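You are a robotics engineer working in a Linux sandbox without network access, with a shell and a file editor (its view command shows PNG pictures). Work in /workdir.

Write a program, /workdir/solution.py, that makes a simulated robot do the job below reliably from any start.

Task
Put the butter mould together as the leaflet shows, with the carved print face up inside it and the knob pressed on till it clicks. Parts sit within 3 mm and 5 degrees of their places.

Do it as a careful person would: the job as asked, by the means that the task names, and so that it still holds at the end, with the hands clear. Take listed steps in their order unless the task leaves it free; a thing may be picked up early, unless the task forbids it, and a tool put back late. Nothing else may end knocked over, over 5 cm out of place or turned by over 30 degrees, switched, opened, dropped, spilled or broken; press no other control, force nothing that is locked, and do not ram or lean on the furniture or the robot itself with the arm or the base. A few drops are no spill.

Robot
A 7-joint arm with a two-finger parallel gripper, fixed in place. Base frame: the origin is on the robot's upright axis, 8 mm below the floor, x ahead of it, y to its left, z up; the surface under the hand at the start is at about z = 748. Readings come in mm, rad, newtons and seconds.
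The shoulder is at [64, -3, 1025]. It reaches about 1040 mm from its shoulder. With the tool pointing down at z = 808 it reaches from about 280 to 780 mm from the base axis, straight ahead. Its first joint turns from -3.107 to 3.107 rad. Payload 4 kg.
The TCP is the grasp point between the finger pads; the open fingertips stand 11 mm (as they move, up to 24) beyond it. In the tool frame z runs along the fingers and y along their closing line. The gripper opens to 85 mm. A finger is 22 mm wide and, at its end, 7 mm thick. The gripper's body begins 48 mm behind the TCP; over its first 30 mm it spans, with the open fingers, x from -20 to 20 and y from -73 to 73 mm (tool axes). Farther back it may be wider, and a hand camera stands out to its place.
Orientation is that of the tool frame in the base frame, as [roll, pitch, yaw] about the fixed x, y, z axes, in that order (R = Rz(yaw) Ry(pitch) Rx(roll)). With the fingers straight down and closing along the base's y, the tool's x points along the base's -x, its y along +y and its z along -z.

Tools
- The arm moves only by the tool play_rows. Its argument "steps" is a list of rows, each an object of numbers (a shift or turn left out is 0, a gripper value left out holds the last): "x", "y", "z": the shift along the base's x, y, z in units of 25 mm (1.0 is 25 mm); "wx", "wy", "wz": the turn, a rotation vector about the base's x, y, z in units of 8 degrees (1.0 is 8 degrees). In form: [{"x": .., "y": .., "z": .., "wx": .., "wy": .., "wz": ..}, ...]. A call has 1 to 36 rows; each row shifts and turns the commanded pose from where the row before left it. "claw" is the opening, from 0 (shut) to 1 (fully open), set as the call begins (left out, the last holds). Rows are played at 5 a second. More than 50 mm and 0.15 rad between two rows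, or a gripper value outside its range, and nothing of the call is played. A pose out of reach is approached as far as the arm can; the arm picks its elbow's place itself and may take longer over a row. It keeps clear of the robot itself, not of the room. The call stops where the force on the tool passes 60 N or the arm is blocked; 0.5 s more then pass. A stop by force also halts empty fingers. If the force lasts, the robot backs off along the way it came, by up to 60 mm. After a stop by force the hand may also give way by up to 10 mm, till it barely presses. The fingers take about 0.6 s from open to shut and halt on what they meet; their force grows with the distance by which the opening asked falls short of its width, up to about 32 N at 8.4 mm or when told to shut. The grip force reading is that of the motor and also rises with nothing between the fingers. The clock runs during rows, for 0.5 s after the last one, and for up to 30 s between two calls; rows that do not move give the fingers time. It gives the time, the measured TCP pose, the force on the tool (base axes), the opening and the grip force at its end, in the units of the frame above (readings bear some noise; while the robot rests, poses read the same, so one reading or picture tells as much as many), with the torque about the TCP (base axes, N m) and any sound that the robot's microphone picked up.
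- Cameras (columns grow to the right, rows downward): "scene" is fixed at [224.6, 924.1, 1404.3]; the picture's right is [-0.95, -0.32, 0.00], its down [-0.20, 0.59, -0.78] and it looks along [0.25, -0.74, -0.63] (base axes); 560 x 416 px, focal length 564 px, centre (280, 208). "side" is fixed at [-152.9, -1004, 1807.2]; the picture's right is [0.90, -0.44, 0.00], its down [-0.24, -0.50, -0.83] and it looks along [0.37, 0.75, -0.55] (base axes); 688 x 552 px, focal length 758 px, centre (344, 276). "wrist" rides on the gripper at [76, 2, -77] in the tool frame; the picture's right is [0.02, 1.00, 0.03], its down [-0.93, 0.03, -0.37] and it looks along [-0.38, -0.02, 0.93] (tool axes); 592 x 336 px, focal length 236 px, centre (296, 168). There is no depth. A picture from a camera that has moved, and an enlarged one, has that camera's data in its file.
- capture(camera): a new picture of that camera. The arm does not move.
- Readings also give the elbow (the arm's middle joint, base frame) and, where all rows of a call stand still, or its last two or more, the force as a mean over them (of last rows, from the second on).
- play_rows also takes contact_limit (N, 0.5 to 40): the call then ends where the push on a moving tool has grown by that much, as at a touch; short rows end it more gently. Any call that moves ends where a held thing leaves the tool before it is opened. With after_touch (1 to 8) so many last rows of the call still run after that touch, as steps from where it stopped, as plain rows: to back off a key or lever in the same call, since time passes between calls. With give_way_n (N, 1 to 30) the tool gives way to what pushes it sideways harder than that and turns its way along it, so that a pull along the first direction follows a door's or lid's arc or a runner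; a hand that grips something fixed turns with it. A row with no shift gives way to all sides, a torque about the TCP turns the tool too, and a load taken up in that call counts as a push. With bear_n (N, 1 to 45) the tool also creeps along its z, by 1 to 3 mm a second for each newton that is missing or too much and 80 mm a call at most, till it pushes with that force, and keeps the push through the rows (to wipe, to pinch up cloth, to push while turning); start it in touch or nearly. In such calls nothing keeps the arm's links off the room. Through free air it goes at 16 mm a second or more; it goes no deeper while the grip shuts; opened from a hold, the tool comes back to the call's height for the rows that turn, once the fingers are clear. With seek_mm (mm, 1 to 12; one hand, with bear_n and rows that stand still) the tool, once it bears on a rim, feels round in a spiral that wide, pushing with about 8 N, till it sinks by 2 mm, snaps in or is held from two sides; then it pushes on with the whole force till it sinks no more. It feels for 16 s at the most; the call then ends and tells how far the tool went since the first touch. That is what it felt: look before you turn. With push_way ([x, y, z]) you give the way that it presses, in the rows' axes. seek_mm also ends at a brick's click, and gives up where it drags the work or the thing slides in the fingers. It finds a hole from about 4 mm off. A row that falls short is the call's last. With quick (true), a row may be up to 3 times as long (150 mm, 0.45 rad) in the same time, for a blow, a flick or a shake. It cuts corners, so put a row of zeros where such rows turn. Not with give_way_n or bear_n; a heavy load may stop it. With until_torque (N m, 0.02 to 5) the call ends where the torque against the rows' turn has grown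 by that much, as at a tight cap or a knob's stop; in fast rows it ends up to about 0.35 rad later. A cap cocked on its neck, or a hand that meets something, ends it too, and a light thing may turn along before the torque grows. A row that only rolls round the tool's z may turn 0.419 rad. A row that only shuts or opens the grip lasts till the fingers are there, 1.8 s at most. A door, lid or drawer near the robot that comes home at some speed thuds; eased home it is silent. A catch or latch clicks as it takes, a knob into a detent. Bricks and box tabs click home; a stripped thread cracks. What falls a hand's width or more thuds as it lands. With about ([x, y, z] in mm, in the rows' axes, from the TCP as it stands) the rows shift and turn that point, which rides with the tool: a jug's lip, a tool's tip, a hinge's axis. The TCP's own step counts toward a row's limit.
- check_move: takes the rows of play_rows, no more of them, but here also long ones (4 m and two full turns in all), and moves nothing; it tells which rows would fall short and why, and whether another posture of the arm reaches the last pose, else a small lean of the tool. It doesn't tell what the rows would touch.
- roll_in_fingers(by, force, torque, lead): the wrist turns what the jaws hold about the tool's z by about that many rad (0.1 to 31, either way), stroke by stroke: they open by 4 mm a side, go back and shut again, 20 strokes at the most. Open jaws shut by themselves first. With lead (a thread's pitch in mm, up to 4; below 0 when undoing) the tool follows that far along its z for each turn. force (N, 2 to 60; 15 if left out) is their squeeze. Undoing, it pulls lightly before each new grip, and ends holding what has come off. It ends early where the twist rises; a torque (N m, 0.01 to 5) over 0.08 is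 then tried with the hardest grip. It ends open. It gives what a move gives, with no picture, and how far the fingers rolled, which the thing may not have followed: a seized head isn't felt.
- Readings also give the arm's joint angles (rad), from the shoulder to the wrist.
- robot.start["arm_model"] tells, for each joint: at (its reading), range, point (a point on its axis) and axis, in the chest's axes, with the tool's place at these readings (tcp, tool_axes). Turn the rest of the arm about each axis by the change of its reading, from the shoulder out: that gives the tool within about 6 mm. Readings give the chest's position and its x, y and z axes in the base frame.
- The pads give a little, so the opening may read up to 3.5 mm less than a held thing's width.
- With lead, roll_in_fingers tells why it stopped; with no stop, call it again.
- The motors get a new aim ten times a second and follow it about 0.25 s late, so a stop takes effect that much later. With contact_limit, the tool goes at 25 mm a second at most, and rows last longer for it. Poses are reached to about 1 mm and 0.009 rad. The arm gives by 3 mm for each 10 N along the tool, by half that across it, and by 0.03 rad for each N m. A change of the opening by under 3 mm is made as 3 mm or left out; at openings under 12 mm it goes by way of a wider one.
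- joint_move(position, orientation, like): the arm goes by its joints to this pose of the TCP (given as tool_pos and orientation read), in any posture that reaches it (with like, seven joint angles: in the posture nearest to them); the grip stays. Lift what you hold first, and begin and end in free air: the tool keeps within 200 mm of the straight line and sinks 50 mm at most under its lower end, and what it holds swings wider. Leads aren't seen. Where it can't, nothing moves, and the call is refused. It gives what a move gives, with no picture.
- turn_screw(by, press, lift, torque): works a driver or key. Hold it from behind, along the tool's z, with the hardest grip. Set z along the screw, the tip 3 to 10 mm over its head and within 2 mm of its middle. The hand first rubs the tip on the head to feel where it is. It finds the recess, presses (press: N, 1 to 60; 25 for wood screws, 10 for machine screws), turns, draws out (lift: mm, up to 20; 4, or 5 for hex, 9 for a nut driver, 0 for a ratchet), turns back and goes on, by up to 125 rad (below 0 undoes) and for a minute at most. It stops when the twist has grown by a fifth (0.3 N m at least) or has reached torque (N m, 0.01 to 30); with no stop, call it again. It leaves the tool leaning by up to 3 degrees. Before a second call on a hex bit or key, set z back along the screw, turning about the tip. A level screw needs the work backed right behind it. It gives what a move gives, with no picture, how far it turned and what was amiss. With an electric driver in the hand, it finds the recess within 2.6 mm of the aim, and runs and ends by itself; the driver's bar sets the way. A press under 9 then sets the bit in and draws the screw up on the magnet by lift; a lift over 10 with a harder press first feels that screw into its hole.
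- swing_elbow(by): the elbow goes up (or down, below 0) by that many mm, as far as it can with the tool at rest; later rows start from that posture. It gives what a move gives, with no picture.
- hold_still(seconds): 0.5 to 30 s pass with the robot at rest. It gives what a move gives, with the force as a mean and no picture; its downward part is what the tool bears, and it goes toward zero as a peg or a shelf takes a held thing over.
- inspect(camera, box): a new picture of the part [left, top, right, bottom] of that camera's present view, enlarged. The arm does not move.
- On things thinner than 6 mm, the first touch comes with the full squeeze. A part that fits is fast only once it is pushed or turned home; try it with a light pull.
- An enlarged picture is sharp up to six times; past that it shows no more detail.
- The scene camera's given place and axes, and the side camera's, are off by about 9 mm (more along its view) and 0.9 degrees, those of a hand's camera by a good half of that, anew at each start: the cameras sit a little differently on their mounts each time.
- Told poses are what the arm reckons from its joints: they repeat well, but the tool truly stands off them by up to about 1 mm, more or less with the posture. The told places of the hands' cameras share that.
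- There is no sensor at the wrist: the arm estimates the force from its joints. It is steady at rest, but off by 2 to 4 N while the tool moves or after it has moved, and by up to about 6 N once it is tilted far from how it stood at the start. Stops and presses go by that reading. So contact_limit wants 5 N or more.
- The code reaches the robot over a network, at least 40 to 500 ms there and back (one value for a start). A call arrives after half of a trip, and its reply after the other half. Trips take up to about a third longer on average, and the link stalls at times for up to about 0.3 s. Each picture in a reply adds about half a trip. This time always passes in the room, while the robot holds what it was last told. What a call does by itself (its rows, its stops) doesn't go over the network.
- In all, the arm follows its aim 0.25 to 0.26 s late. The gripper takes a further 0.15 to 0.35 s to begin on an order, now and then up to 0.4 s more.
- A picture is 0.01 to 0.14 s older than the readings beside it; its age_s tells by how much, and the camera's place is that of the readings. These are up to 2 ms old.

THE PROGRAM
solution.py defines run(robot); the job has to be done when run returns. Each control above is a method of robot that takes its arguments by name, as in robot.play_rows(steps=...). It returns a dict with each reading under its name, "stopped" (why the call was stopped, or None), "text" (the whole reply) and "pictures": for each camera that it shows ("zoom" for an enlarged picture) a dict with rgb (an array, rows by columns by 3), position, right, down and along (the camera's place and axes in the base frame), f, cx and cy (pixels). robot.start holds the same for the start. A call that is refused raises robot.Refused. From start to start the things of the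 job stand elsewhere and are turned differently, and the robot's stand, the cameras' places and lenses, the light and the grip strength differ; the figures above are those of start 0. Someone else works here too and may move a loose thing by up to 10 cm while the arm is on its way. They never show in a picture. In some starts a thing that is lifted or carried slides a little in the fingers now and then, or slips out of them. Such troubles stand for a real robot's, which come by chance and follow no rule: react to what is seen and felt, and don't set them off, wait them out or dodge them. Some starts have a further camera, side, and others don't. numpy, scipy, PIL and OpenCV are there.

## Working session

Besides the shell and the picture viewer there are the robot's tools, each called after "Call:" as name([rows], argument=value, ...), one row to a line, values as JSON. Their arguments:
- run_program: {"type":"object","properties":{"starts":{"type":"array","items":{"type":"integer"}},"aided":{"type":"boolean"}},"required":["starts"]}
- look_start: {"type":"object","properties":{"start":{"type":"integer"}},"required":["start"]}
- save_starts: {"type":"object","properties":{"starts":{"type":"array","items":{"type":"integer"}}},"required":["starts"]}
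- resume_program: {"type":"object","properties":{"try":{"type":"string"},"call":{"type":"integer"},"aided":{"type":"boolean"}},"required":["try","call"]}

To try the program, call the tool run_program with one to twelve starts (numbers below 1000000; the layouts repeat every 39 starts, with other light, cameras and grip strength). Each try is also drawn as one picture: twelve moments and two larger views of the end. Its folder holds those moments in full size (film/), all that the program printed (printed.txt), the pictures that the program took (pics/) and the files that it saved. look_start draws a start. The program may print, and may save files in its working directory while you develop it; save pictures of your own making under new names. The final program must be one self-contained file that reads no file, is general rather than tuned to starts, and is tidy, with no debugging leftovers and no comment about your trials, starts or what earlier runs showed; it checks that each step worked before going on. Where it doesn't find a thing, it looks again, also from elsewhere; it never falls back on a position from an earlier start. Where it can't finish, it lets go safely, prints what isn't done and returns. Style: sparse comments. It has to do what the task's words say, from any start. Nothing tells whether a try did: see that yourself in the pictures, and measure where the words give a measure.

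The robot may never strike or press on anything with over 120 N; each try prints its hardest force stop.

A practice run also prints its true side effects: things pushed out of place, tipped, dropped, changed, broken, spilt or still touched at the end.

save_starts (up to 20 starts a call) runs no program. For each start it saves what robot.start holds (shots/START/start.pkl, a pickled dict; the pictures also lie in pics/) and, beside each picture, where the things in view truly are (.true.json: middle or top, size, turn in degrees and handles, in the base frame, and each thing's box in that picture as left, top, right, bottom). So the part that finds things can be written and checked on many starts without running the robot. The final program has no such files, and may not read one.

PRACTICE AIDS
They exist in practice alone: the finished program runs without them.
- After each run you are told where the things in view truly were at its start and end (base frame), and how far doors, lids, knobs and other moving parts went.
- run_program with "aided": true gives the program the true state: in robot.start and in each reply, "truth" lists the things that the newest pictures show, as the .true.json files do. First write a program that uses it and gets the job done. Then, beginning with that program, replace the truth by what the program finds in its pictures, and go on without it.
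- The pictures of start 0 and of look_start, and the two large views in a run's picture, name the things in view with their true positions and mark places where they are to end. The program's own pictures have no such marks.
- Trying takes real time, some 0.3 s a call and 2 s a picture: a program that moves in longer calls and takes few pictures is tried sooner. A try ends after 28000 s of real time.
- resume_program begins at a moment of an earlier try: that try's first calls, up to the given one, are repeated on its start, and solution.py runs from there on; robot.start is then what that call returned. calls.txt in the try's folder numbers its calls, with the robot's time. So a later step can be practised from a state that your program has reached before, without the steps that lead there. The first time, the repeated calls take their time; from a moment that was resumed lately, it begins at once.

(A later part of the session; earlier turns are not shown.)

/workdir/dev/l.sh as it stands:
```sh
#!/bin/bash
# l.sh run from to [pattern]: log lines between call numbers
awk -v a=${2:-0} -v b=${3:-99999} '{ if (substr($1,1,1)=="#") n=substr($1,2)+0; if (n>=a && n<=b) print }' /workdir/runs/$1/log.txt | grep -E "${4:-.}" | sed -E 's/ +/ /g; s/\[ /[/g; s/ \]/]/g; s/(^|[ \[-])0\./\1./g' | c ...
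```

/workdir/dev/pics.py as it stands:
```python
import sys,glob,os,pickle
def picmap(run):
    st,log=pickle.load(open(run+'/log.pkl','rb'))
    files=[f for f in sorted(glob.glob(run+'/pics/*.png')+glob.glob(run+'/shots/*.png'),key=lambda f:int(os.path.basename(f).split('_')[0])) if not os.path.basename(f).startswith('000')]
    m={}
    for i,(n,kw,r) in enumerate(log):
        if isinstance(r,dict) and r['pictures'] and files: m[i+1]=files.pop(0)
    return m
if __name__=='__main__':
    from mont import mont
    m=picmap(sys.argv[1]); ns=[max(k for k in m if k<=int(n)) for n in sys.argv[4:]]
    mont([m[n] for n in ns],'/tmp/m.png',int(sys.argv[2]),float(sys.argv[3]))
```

```bash
cd /workdir && W=130 dev/l.sh 024_start2009 340 424 "lower|inhand|rub|settled"; python3 dev/pics.py runs/024_start2009 4 0.6 354 355 407 408 420 421 281 282
```

```text
#344 705s inhand [-.888 .079 .454 -.001 -.007 .005] .78 [744.]
#351 713s settled [-.459 .093 13.62 .005 -.002 .003] 4
#353 716s lower [-.3 -.6 5.] [.003 -.005 -.] STOP F [-.8, -2.1, 1.4] op 12.1 
#355 716s inhand [-.426 .217 -1.549 .001 .014 .003] .68 [744.]
#358 720s settled [.153 .233 11.1 .001 -.007 -.001] 2
#360 723s lower [.4 -.3 6.2] [-.002 -.001 -.004] STOP F [-.2, -.8, .1] op 12.1 
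#362 723s inhand [-.701 -.226 -2.164 -.003 .019 .001] .67 [792.]
#363 725s rub 2 0 [.1 -1.5 8.9] [.016 -.004 -.003] F [.2, -.1, 4.6] op 12.1 
#364 727s rub -2 0 [.3 -1.2 8.9] [.016 -.004 -.002] F [-.6, -3.7, 4.2] op 12.1 
#365 728s rub 0 1.6 [.6 -1.2 8.9] [.016 -. -.003] F [-2.0, -1.6, 4.9] op 12.1 
#366 729s rub 0 -1.6 [-.1 -1.2 8.9] [.016 -.008 -.003] F [1.9, -2.4, 4.1] op 12.1 
#367 731s rub 3.5 0 [.4 -2.9 8.8] [.016 -.004 -.001] F [-.3, .7, 3.9] op 12.1 
#368 733s rub -3.5 0 [-.2 -2.9 6.7] [.005 -.006 -.003] F [1.0, -7.9, 2.3] op 12.1 
#370 736s lower [-. -1. 3.5] [. -.003 -.005] STOP F [1.2, -2.1, 1.7] op 12.1 
#372 736s inhand [-.138 .151 1.558 .001 -.009 -.001] .64 [792.]
#373 738s rub 2 0 [.4 -1.9 2.1] [-.011 -.002 -.004] F [1.0, -.4, 5.3] op 12.1 
#374 739s rub -2 0 [.5 -1.6 2.1] [-.011 -.001 -.006] F [.2, -4.6, 4.9] op 12.1 
#375 741s rub 0 1.6 [.9 -1.8 2.1] [-.011 .004 -.004] F [-2.0, -1.0, 6.4] op 12.1 
#376 742s rub 0 -1.6 [-.2 -1.7 2.] [-.011 -.007 -.002] F [2.2, -2.5, 3.6] op 12.1 
#377 743s rub 3.5 0 [.5 -2.7 2.] [-.011 -.002 -.005] F [.0, 1.2, 4.2] op 12.1 
#378 745s rub -3.5 0 [.5 -1.7 2.] [-.012 -.002 -.008] F [-.3, -6.7, 1.7] op 12.1 
#379 747s rub -2 2.6 [1.2 -1.6 2.2] [-.013 .007 -.005] F [-3.7, -6.0, 5.0] op 12.1 
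#380 748s rub 2 2.6 [1.3 -1.6 2.2] [-.011 .007 -.004] F [-4.3, .0, 4.8] op 12.1 
#381 750s rub 2 -2.6 [-.4 -2.7 2.] [-.011 -.008 -.003] F [3.0, -4.1, 2.3] op 12.1 
#382 751s rub -2 -2.6 [-.5 -2.7 2.] [-.011 -.008 -.003] F [4.2, -7.9, 2.5] op 12.1 
#385 753s inhand [.19 .045 .471 -.001 -.017 .002] .72 [768.]
#387 756s settled [.041 -.019 13.652 -.001 -. -.005] 0
#389 758s lower [.3 -1.1 6.3] [-.002 -.002 -.003] STOP F [1.3, -2.3, -.1] op 12.1 
#391 758s inhand [.986 -.015 -1.077 .001 .033 -.001] .69 [792.]
#394 763s settled [.217 -.019 11.809 .007 -.004 -.003] 2
#396 766s lower [. -.6 6.7] [.005 -.004 -.004] STOP F [.5, -2.3, .3] op 12.1 
#398 766s inhand [-.605 -.027 -1.641 -.001 .017 .001] .67 [816.]
#399 768s rub 2 0 [.2 -1.7 8.6] [.021 -.007 -.004] F [.0, -.5, 4.2] op 12.1 
#400 770s rub -2 0 [.3 -1.7 8.7] [.021 -.006 -.004] F [-.6, -5.0, 4.6] op 12.1 
#401 771s rub 0 1.6 [.6 -2. 8.8] [.021 -.002 -.005] F [-2.2, -2.3, 5.0] op 12.1 
#402 772s rub 0 -1.6 [-.1 -1.8 8.5] [.021 -.011 -.005] F [2.1, -1.8, 3.6] op 12.1 
#403 774s rub 3.5 0 [. -4.3 7.5] [.012 -.007 -.002] F [-.1, -.8, 2.3] op 12.1 
#404 775s rub -3.5 0 [-.1 -3.1 6.4] [.011 -.007 -.006] F [1.5, -11.6, .1] op 12.1 
#406 778s lower [. -1.9 3.4] [.006 -.004 -.007] STOP F [.9, -3.3, 2.3] op 12.1 
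#408 778s inhand [1.578 .096 2.029 .001 -.005 -.001] .53 [768.]
#409 781s rub 2 0 [.4 -2. .7] [.001 -.004 -.005] F [-.2, -.1, 5.5] op 12.1 
#410 782s rub -2 0 [.4 -1.7 .7] [.002 -.002 -.007] F [-.6, -5.3, 4.3] op 12.1 
#411 784s rub 0 1.6 [.6 -1.6 .7] [-. -. -.008] F [-2.6, -11.5, 11.6] op 12.1 
#412 785s rub 0 -1.6 [-.1 -1.6 .6] [-.001 -.01 -.011] F [1.2, -12.4, 10.5] op 12.1 
#413 787s rub 3.5 0 [.1 -1.6 .6] [.001 -.007 -.009] F [-1.0, -7.3, 11.2] op 12.1 
#414 788s rub -3.5 0 [.2 -1.6 .6] [.001 -.007 -.01] F [-1.4, -16.1, 11.2] op 12.1 
#415 790s rub -2 2.6 [1.1 -.1 .5] [-.002 .003 -.015] F [-4.9, -21.3, 15.3] op 12.1 
#416 792s rub 2 2.6 [1.6 .8 -.3] [.018 .01 -.007] F [-8.5, -20.6, 19.3] op 12.1 
#417 794s rub 2 -2.6 [.2 1.2 -.7] [.016 -.009 -.005] F [-.7, -21.8, 18.0] op 12.1 
#418 795s rub -2 -2.6 [.1 5. -1.2] [.018 -.009 -.008] F [-.9, -22.2, 13.9] op 12.1 
#421 797s inhand [-.819 .12 1.697 . -.009 .002] .71 [744.]
#423 800s settled [-.289 .14 13.748 -.004 .002 -.003] 0
```

View /tmp/m.png

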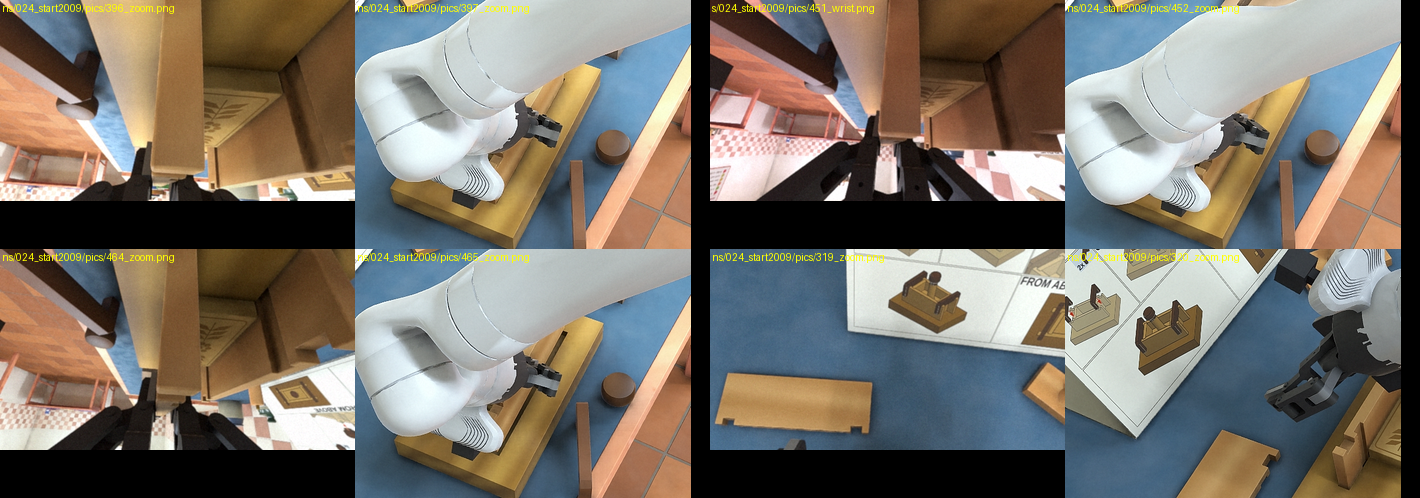

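```bash
cd /workdir && ls -la . src dev data | head -100 && wc -l src/*
```

```text
.:
total 140
drwxr-xr-x 10 agent agent  4096 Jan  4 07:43 .
drwxr-xr-x 22 root  root   4096 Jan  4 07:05 ..
drwxr-xr-x 53 agent agent  4096 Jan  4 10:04 data
drwxr-xr-x  2 agent agent  4096 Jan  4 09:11 dev
drwxr-xr-x  2 agent agent  4096 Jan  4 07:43 old
drwxr-xr-x  2 agent agent  4096 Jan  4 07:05 pics
drwxr-xr-x 75 agent agent  4096 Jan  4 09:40 runs
drwxr-xr-x 61 agent agent  4096 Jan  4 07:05 shots
-rw-r--r--  1 agent agent 98997 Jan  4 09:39 solution.py
drwxr-xr-x  2 agent agent  4096 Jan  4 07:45 src
drwxr-xr-x  3 agent agent  4096 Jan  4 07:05 start0

data:
total 404
drwxr-xr-x 53 agent agent  4096 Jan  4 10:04 .
drwxr-xr-x 10 agent agent  4096 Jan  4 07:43 ..
drwxr-xr-x  3 agent agent  4096 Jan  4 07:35 017_start39
drwxr-xr-x  3 agent agent  4096 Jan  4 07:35 017_start42
drwxr-xr-x  3 agent agent  4096 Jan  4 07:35 017_start45
drwxr-xr-x  3 agent agent  4096 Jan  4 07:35 017_start49
drwxr-xr-x  3 agent agent  4096 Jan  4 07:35 017_start51
drwxr-xr-x  3 agent agent  4096 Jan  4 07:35 017_start56
drwxr-xr-x  3 agent agent  4096 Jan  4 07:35 017_start60
drwxr-xr-x  3 agent agent  4096 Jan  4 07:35 017_start75
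drwxr-xr-x  3 agent agent  4096 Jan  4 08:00 019_start39
drwxr-xr-x  3 agent agent  4096 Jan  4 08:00 019_start42
drwxr-xr-x  3 agent agent  4096 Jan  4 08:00 019_start45
drwxr-xr-x  3 agent agent  4096 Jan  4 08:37 020_start1
drwxr-xr-x  3 agent agent  4096 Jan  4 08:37 020_start13
drwxr-xr-x  3 agent agent  4096 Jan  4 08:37 020_start17
drwxr-xr-x  3 agent agent  4096 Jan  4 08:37 020_start18
drwxr-xr-x  3 agent agent  4096 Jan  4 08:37 020_start2
drwxr-xr-x  3 agent agent  4096 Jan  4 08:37 020_start21
drwxr-xr-x  3 agent agent  4096 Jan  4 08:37 020_start4
drwxr-xr-x  3 agent agent  4096 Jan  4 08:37 020_start45
drwxr-xr-x  3 agent agent  4096 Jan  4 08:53 021_start1
drwxr-xr-x  3 agent agent  4096 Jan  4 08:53 021_start10
drwxr-xr-x  3 agent agent  4096 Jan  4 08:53 021_start12
drwxr-xr-x  3 agent agent  4096 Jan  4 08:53 021_start13
drwxr-xr-x  3 agent agent  4096 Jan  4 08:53 021_start2
drwxr-xr-x  3 agent agent  4096 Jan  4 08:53 021_start7
drwxr-xr-x  3 agent agent  4096 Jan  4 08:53 021_start8
drwxr-xr-x  3 agent agent  4096 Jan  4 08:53 021_start9
drwxr-xr-x  3 agent agent  4096 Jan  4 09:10 022_start1011
drwxr-xr-x  3 agent agent  4096 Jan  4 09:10 022_start1025
drwxr-xr-x  3 agent agent  4096 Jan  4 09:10 022_start1028
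drwxr-xr-x  3 agent agent  4096 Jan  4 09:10 022_start1029
drwxr-xr-x  3 agent agent  4096 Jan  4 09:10 022_start1030
drwxr-xr-x  3 agent agent  4096 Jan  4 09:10 022_start1033
drwxr-xr-x  3 agent agent  4096 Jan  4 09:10 022_start1034
drwxr-xr-x  3 agent agent  4096 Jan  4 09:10 022_start1036
drwxr-xr-x  3 agent agent  4096 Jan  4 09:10 022_start1037
drwxr-xr-x  3 agent agent  4096 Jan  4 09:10 022_start1038
drwxr-xr-x  3 agent agent  4096 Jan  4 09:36 023_start1011
drwxr-xr-x  3 agent agent  4096 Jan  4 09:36 023_start2003
drwxr-xr-x  3 agent agent  4096 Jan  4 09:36 023_start2004
drwxr-xr-x  3 agent agent  4096 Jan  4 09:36 023_start2005
drwxr-xr-x  3 agent agent  4096 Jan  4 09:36 023_start2006
drwxr-xr-x  3 agent agent  4096 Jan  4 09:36 023_start2008
drwxr-xr-x  3 agent agent  4096 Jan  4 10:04 024_start2004
drwxr-xr-x  3 agent agent  4096 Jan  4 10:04 024_start2008
drwxr-xr-x  3 agent agent  4096 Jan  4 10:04 024_start2009
drwxr-xr-x  3 agent agent  4096 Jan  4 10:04 024_start2010
drwxr-xr-x  3 agent agent  4096 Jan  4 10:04 024_start2011
drwxr-xr-x  3 agent agent  4096 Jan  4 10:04 024_start2012
drwxr-xr-x  3 agent agent  4096 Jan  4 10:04 024_start2013
drwxr-xr-x  3 agent agent  4096 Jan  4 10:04 024_start2014
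-rw-r--r--  1 agent agent 94647 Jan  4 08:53 sol_021.py
-rw-r--r--  1 agent agent 95302 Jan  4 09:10 sol_022.py

dev:
total 108
drwxr-xr-x  2 agent agent 4096 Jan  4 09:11 .
drwxr-xr-x 10 agent agent 4096 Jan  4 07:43 ..
-rw-r--r--  1 agent agent 2196 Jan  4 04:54 base0.py
-rwxr-xr-x  1 agent agent  127 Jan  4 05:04 build.sh
-rw-r--r--  1 agent agent 2011 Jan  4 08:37 data.py
-rw-r--r--  1 agent agent 1343 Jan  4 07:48 dbg.py
-rw-r--r--  1 agent agent  725 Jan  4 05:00 draw.py
-rw-r--r--  1 agent agent  609 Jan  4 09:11 drops.py
-rw-r--r--  1 agent agent  804 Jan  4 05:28 exp.py
-rw-r--r--  1 agent agent 1051 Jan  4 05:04 exp_collect.py
-rw-r--r--  1 agent agent 4892 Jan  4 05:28 expbase.py
-rw-r--r--  1 agent agent  469 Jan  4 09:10 joints.py
-rwxr-xr-x  1 agent agent  310 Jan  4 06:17 l.sh
-rw-r--r--  1 agent agent  460 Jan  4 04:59 load.py
-rw-r--r--  1 agent agent 2085 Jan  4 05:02 measure1.py
-rw-r--r--  1 agent agent  745 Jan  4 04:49 mont.py
-rwxr-xr-x  1 agent agent  213 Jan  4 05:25 p.sh
-rw-r--r--  1 agent agent  633 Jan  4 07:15 pics.py
-rw-r--r--  1 agent agent 1923 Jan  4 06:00 plan_test.py
-rwxr-xr-x  1 agent agent  241 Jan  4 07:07 save.sh
-rw-r--r--  1 agent agent 3425 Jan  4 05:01 shapefit.py
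-rw-r--r--  1 agent agent 1801 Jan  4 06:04 stage_a.py
-rw-r--r--  1 agent agent 3432 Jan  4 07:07 stage_c.py
-rw-r--r--  1 agent agent  209 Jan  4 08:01 sub.py
-rw-r--r--  1 agent agent  397 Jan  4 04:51 truth.py
-rw-r--r--  1 agent agent 2629 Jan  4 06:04 wrap.py
  250 src/a_geom.py
   68 src/b_parts.py
  185 src/c_fit.py
  373 src/d_find.py
  225 src/e_arm.py
  154 src/f_plan.py
  239 src/g_bench.py
  417 src/h_job.py
 1911 total
```

```bash
cd /workdir && cat src/h_job.py
```

```text
# ---------------------------------------------------------------- the job

HOVER = 22.0
NEARLY_HOME = {"end board": 6.0, "plunger": 6.0, "knob": 4.0}
STAGES, PATIENCE = 70, 9
STROKES = [(2, 0), (-2, 0), (0, 1.6), (0, -1.6), (3.5, 0), (-3.5, 0), (-2, 2.6), (2, 2.6), (2, -2.6), (-2, -2.6)]


class Job(Bench):
    def __init__(self, robot):
        super().__init__(robot)
        self.mishaps, self.tried = collections.Counter(), []

    @property
    def convincing(self):
        """The score that a close look has to reach; less is asked once looks from all round have been taken too."""
        return max(0.58 - 0.08 * self.mishaps[len(self.placed)], 0.4)

    @property
    def carried(self):
        return self.held.at(self.arm.T @ self.grip)

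    def settle(self, goal, grip=np.eye(4), within=0.4):
        """Small corrections till the tool, or what it holds, reads as being straight above the goal."""
        arm, before = self.arm, np.inf
        for _ in range(5):
            now = arm.T @ grip
            d = offset(now, goal) * (1, 1, 0, 1, 1, 1)
            d[3:] *= np.abs(d[3:]) > 0.005
            miss = max(norm(d[:3]), 60 * norm(d[3:]))
            if miss < within:
                break
            gain, before = 0.6 if miss < 0.75 * before else 0.9, miss
            self.move(moved(now, gain * d) @ inv(now) @ arm.aim)
        dbg("settled", offset(goal, arm.T @ grip), _)

    def move(self, goal, pace=12.0):
        there = self.arm.go(goal, pace)
        dbg("travel", there, goal)
        self.check_hold()
        check(there, "the arm didn't get where it was sent")

    # taking

    def pick(self, part, grasp):
        """Take the part; False if a close look shows that the grasp has to be planned anew."""
        arm = self.arm
        self.tried.append(part.T @ grasp.tool)
        self.travel(leaned_into_reach(part.T @ grasp.tool @ pose(-STAND_OFF * Z)), opening=FULL_OPENING)
        views = [self.eye.view(part.corners, 20)] + self.side_views(part.corners, part)
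        found = self.relocate(part, views)
        dbg("look", part.kind, offset(part.T, found.T), found.score, "lean", gap(upright(arm.T), arm.T)[1] / DEG, grasp.cost)
        if found.score < self.convincing:
            raise Mishap(f"the {part.kind} isn't where it was", part.middle)
        change, part.T = np.dot(gap(part.T, found.T), (1, 50)), found.T
        if change > 8:
            self.tried.pop()
            return False
        tool = part.T @ grasp.tool
        arm.claw(grasp.opening)
        there = arm.feel_way(tool, 10.0, 12)
        dbg("down", there, tool)
        check(there, f"the fingers didn't get round the {part.kind}")
        self.settle(tool, within=0.9)
        arm.claw(0, 4)
        dbg("shut", True, tool)
        check(abs(arm.opening - grasp.width) < 4.5, f"the fingers missed the {part.kind}")
        self.held, self.grip, self.width = part, inv(arm.T) @ part.T, grasp.width
        self.loose.remove(part)
        self.tried.clear()
        self.draw_in()
        arm.rise(28, 10.0, rest=2)
        seen = self.measure_grip([inv(grasp.square)])
        hold, *planned = contact(part.shape, np.array([inv(self.grip), grasp.square, grasp.tool]), self.width, 3.5)[0]
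        if not seen or hold < 0.55 * min(*planned, 550):
            self.lower(part.T, 7)
            self.release()
            raise Mishap(f"the {part.kind} didn't lie well in the fingers", part.middle)
        return True

    def draw_in(self):
        """Bring a part that stood near the table's rim further in before it is raised."""
        corners, relief = self.carried.corners, Relief(self.table, self.scene)
        load = apply(self.arm.T, self.load()) + 6 * Z
        shifts = open_shifts(lambda s: relief.headroom(load + s, 18) > 3 and 300 < stretch(shifted(self.arm.T, s)) < ARM_REACH - 3)
        shift = min(shifts, key=lambda s: max(outside(self.top, corners + s).max(), -90) + 0.2 * norm(s))
        if norm(shift) > 15:
            dbg("draw in", shift, outside(self.top, corners).max(), outside(self.top, corners + shift).max())
            self.move(shifted(self.arm.aim, 6 * Z))
            self.move(shifted(self.arm.aim, shift), 20.0)

    def measure_grip(self, guesses=()):
        """See how the part lies in the fingers: it may have slid along the pads or turned about their closing line."""
        self.check_hold()
        part, tool = self.carried, self.arm.T
        views = [self.eye.view(part.corners, 12)] + self.side_views(part.corners, part)
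        dbg("keep", "grip", part.kind, part.T, tool, self.eye.fix, self.onlooker and self.onlooker.fix, [(p.kind, p.T) for p in self.scene])
        slack = (2, 0.7, 2, 0.006, 0.03, 0.1 if part.kind in ("plunger", "knob") else 0.008)
        found = refind(part, views, self.scene, tool, slack, [(-21, 0, -12, 0, -0.9, 0), (21, 0, 42, 0, 0.9, 0)],
                       [tool @ grip for grip in guesses])
        dbg("inhand", offset(self.grip, inv(tool) @ found.T), found.score, contact(part.shape, (inv(found.T) @ tool)[None], self.width, 3.5)[0])
        if found.score > self.convincing - 0.05:
            self.grip = inv(tool) @ found.T
        return found.score > self.convincing - 0.05

    # putting

    def lower(self, goal, force):
        """Lower the held part towards the goal till it bears on something; how far above the goal it stays."""
        arm = self.arm
        arm.feel_way(shifted(arm.aim, (goal[2, 3] - 3 - (arm.aim @ self.grip)[2, 3]) * Z), 4.0, force)
        dbg("lower", True, goal @ inv(self.grip))
        self.check_hold()
        return self.carried.T[2, 3] - goal[2, 3]

    def release(self):
        part, self.held = self.held, None
        part.T = self.arm.T @ self.grip
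        self.loose.append(part)
        self.withdraw(self.width + 9)

    def withdraw(self, opening):
        arm = self.arm
        arm.claw(opening, 4)
        arm.go(leaned_into_reach(arm.aim @ pose(-STAND_OFF * Z)), 15.0)
        arm.claw(FULL_OPENING)

    def set_down(self, goal):
        part = self.held
        check(self.travel(leaned_into_reach(shifted(goal, 30 * Z) @ inv(self.grip))), "the arm didn't reach a free spot")
        if self.measure_grip():
            self.move(shifted(goal, 8 * Z) @ inv(self.grip))
            self.settle(goal, self.grip)
        self.lower(goal, 7)
        self.release()
        part.T = shifted(goal, (part.middle - part.at(goal).middle) * (1, 1, 0))

    def put_aside(self):
        plan = self.plan_aside(self.carried)
        goal, cost = plan.goal(inv(self.grip), self.width)
        check(np.isfinite(cost), f"there is no room to put the {self.held.kind} aside")
        self.set_down(plan.goals[goal])

    def let_go(self):
        """Lower the held part onto whatever is under it and open the fingers."""
        part = self.carried
        self.lower(shifted(part.T, (self.table - part.corners[:, 2].min()) * Z), 7)
        self.release()

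    def locate_mould(self, guides):
        """The base's pose as the parts that guide the next one show it."""
        mates = [p for p in self.mould if p.kind in guides]
        views = [self.eye.view(np.vstack([p.corners for p in mates]), screens=[self.carried])]
        copies = [p.at(p.T) for p in self.mould]
        fit(copies, views, self.loose, (3, 3, 0.4, 0.001, 0.001, 0.025), reaches=(4, 3, 2, 1.2, 0.7, 0.5))
        rough, near = copies[0].T, [c for c in copies if c.kind in guides]
        place = inv(near[0].T) @ rough
        fit(near, views, copies + self.loose, (2, 2, 0.7, 0.002, 0.002, 0.015), reaches=(2, 1.5, 1, 0.7, 0.5, 0.4))
        dbg("mould", offset(self.base.T, rough), joint_score(copies), offset(rough, near[0].T @ place), joint_score(near))
        check(joint_score(near) > self.convincing - (0.25 if "plunger" in guides else 0.05), "the mould isn't as it was")
        return near[0].T @ place if joint_score(near) > 0.55 else rough

    def insert(self, place, depth, guides):
        """Put the held part into its place on the base and let it go there."""
        arm, part = self.arm, self.held
        arm.clicked = False
        self.travel(leaned_into_reach(shifted(self.base.T @ place, (depth + HOVER) * Z) @ inv(self.grip)))
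        for _ in range(3):
            check(self.measure_grip(), f"the {part.kind} can't be made out in the fingers")
            seat = self.locate_mould(guides) @ place
            self.move(shifted(seat, (depth + 4) * Z) @ inv(self.grip))
            self.settle(seat, self.grip)
            if self.work_in(seat):
                self.release()
                return self.confirm(part)
            arm.rise(seat[2, 3] + depth + HOVER - self.carried.T[2, 3], 8.0, rest=2)
        raise Mishap(f"the {part.kind} doesn't go into its place")

    def work_in(self, seat):
        """Lower the part into its seat, easing it over a rim that it catches on; tells whether it got home."""
        for attempt in range(3):
            if self.lower(seat, 12) < NEARLY_HOME.get(self.held.kind, 2.5):
                return True
            expected = self.carried
            self.measure_grip()
            if attempt == 0 and norm(self.carried.corners - expected.corners).max() > 2:
                self.arm.rise(5)
                self.settle(seat, self.grip, 0.8)
            elif not self.rub_in(seat):
                break
        return False

    def rub_in(self, seat):
        """Bear lightly on a part that has caught on a rim and move it to and fro; tells whether it sank."""
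        arm = self.arm
        centre, height = shifted(arm.aim, (arm.T[2, 3] - arm.aim[2, 3] - 2.5) * Z), arm.T[2, 3]
        for x, y in STROKES:
            arm.go(shifted(centre, seat[:3, :3] @ (x, y, 0)), 1.5)
            dbg("rub %s %s" % (x, y), True, seat @ inv(self.grip))
            self.check_hold()
            if height - arm.T[2, 3] > 1.6 or arm.stopped:
                break
        return height - arm.T[2, 3] > 1.6

    def confirm(self, part):
        """Count the part as placed if the cameras show it in its place."""
        part.T = self.seat_of(part)
        views = [self.eye.view(part.corners, 35)]
        fit(self.mould, views, self.loose, (3, 3, 0.1, 0.0002, 0.0002, 0.025))
        found = self.relocate(part, views + self.side_views(part.corners, part))
        dbg("placed", part.kind, offset(part.T, found.T), found.score)
        check(found.score > FOUND and self.seated(found), f"it isn't clear that the {part.kind} is in its place")
        self.sort(self.scene)

    # pressing

    def touch(self, part, point):
        """Set the shut fingertips on a point of the part."""
        arm = self.arm
        tools = np.array([leaned_into_reach(pose(point, a * DEG * Z) @ DOWN @ pose(-fingertip(0) * Z), point, 15)
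                          for a in range(0, 360, 15)])
        cost = effort(tools, np.zeros(len(tools)), Relief(self.table, self.besides(part)), play=0)
        cost += [0.1 * gap(arm.T, T)[1] for T in tools]
        check(np.isfinite(cost.min()), f"the fingers can't get at the {part.kind}")
        tool = tools[cost.argmin()]
        self.travel(shifted(tool, 30 * Z), opening=0)
        self.move(shifted(tool, 10 * Z))
        self.settle(tool, within=0.9)
        arm.go(shifted(arm.aim, -13 * Z), 4.0, contact_limit=8)
        dbg("touch", True, tool)

    def drag(self, part):
        """With the fingertips on its top, slide a part to where there is more room to take it."""
        relief, core = Relief(self.table, self.besides(part)), apply(part.T, part.shape.core)
        shifts = open_shifts(lambda s: relief.headroom(core + s, 0) >= min(relief.headroom(core, 0), 0))
        merit = np.minimum(relief.room(self.top, core + shifts[:, None]), 40).mean(1) - 0.03 * np.abs(norm(shifts) - 50) \
            - 0.1 * np.maximum(np.abs(norm((part.middle + shifts - SHOULDER)[:, :2]) - 500), 130)
        dbg("drag", part.kind, shifts[merit.argmax()])
        spot = core[norm(core - core.mean(0)).argmin()]
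        self.touch(part, np.r_[spot[:2], Relief(self.table, [part]).under(spot)])
        self.arm.go(leaned_into_reach(shifted(self.arm.aim, shifts[merit.argmax()] - Z)), 6.0)
        dbg("dragged", True, self.arm.aim)

    def press_home(self, part):
        """Press a part that has stuck on its way in, at its higher end."""
        reach = 0 if part.shape.turned else 0.4 * part.shape.hi[0]
        seat = part.at(self.seat_of(part))
        ends = apply(part.T, part.shape.middle + np.outer((0, -reach, reach), X)
                     + np.sign(part.T[2, 2]) * (part.shape.hi - part.shape.middle) * Z)
        self.touch(part, ends[(ends[:, 2] + (0.5, 0, 0)).argmax()])
        self.arm.go(shifted(self.arm.aim, (seat.middle[2] - part.middle[2] - 4) * Z), 4.0, contact_limit=12)
        dbg("pressed", True, self.arm.aim)
        self.arm.rise(STAND_OFF)
        self.arm.claw(FULL_OPENING)
        self.confirm(part)

    def press_knob(self):
        """Press on the knob with the shut fingertips till it clicks."""
        arm, knob = self.arm, next(p for p in self.placed if p.kind == "knob")
        self.touch(knob, apply(knob.T, KNOB_TOP * Z))
        for force in (25, 45):
            if not arm.clicked:
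                arm.follow([], 12, bear_n=force, push_way=[0, 0, -1])
                dbg("press", True, arm.aim)
        arm.aim = arm.T
        if not arm.clicked:
            arm.go(shifted(arm.aim, -3.5 * Z), 1.0, rest=4)
            dbg("harder", True, arm.aim)
        arm.rise(55)
        check(arm.clicked, "the knob didn't click")

    # the steps

    def plan(self, part, seats, roomy):
        relief = Relief(self.table, self.besides(part))
        return Plan(part.kind, seats, relief, relief.stops(self.top, part) if roomy else ())

    def plan_aside(self, part):
        relief = Relief(self.table, self.besides(part))
        stops = relief.stops(self.top, part)
        check(len(stops), f"there is no room to put the {part.kind} aside")
        return Plan(part.kind, stops, relief)

    def on_base(self, part):
        points = apply(inv(self.base.T) @ part.T, part.shape.core)
        return part.kind in SEATS and ((np.abs(points[:, :2]) < (110, 70)).all(1) & (points[:, 2] > SLOT_FLOOR)).any()

    def uncover(self, part):
        """Make room round a part that can't be taken: slide it away, or open the mould that it has fallen into."""
        if self.on_base(part) and len(self.placed) > 3:
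            last = max(self.placed, key=lambda p: (list(SEATS).index(p.kind), -norm(p.middle - part.middle)))
            grasp = self.plan_aside(last).grasp(last, self.tried[:-1])
            check(np.isfinite(grasp.cost), f"there is no way to get at the {part.kind}")
            self.placed.remove(last)
            self.loose.append(last)
            self.pick(last, grasp)
        else:
            self.drag(part)
        raise Mishap(f"there was no room to take the {part.kind}")

    def advance(self, kind, places, depth, guides):
        """One stage of bringing a part of this kind to a free place: take it, and set it down or put it in."""
        taken = [p.middle for p in self.placed if p.kind == kind]
        places = [place @ same for place in places for same in SAME[kind]
                  if all(norm(apply(self.base.T @ place, SHAPES[kind].middle) - m) > 10 for m in taken)]
        seats = [self.base.T @ place for place in places]
        strays = sorted(filter(self.on_base, self.loose), key=lambda p: p.middle[2])
        parts = strays[-1:] or [p for p in self.loose if p.kind == kind]
        part = parts[0]
        if part.kind == kind and self.seated(part, depth - 3, 4, 0.25) and self.mishaps[len(self.placed)] % 3:
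            return self.press_home(part)
        if part.kind != kind:
            grasp = self.plan_aside(part).grasp(part, self.tried[:-1])
        else:
            for roomy in (False, True):
                grasp, part = min(((self.plan(p, seats, roomy).grasp(p, self.tried[:-1]), p) for p in parts),
                                  key=lambda way: way[0].cost)
                if grasp.cost < HOP + 1:
                    break
        if not np.isfinite(grasp.cost):
            return self.uncover(part)
        if not self.pick(part, grasp):
            return
        if part.kind != kind:
            return self.put_aside()
        for roomy in (False, True):
            plan = self.plan(part, seats, roomy)
            goal, cost = plan.goal(inv(self.grip), self.width)
            if cost < HOP + 1:
                break
        dbg("goal", goal, len(seats), cost, plan.goals[goal][2, :3], plan.goals[goal][:3, 3])
        if not np.isfinite(cost):
            self.put_aside()
        elif goal < len(seats):
            self.insert(places[goal], depth, guides)
        else:
            self.set_down(plan.goals[goal])

    def steps_left(self):
        return [step for step in STEPS if sum(p.kind == step[0] for p in self.placed) < len(step[1])]

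    def free_hand(self):
        if self.held:
            try:
                self.put_aside()
            except Mishap:
                if self.held:
                    self.let_go()
                raise
        else:
            self.withdraw(self.arm.opening + 10 * (self.arm.opening > 3))

    def recover(self, where):
        """Empty the hand and find out how things stand now, beginning where the trouble was."""
        self.free_hand()
        if self.base:
            centre = np.r_[where[:2], self.table + 30]
            at_mould = norm((centre - self.base.middle)[:2]) < 100 and not missing(self.scene)
            if at_mould:
                self.inspect_mould()
            if missing(self.scene) or not at_mould:
                self.follow_up(self.review(self.look_round(centre, all_round(-10, 330)), centre, 170))
        if missing(self.scene):
            self.survey()

    def assemble(self):
        """Work through the steps, looking again after each mishap; returns why it had to stop short, if it did."""
        trouble, inspected = None, False
        for _ in range(STAGES):
            try:
                if trouble is not None:
                    self.recover(trouble)
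                elif not self.base:
                    self.survey()
                trouble, left = None, self.steps_left()
                if left and all(p.kind != left[0][0] for p in self.loose):
                    return f"the {left[0][0]} is nowhere to be seen"
                if left:
                    self.advance(*left[0])
                elif not self.arm.clicked:
                    self.press_knob()
                elif not inspected:
                    self.inspect_mould()
                    inspected = True
                else:
                    return None
            except (Mishap, self.arm.robot.Refused) as mishap:
                print(f"Looking again: {mishap.args[0]}.")
                dbg("MISHAP")
                trouble = mishap.args[1] if isinstance(mishap, Mishap) and mishap.args[1:] else self.arm.T[:3, 3]
                self.mishaps[len(self.placed)] += 1
                if self.mishaps[len(self.placed)] > PATIENCE:
                    return mishap.args[0]
        return "it took too many tries"

    def stand_back(self):
        try:
            if self.held:
                self.free_hand()
        except Mishap as mishap:
            print(f"While letting go: {mishap.args[0]}.")
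        self.withdraw(self.arm.opening + 10)
        self.arm.rise(max(0.0, self.table + 250 - self.arm.T[2, 3]), 30.0)


def run(robot):
    job = Job(robot)
    dbg("job", job)
    reason = job.assemble()
    job.stand_back()
    if reason:
        undone = [f"placing the {step[0]}" for step in job.steps_left()] + ["pressing the knob on"] * (not job.arm.clicked)
        print(f"Stopped because {reason}. Not done: {', '.join(undone) or 'the last check'}.")
    else:
        print("The butter mould is assembled and the knob has clicked.")
```

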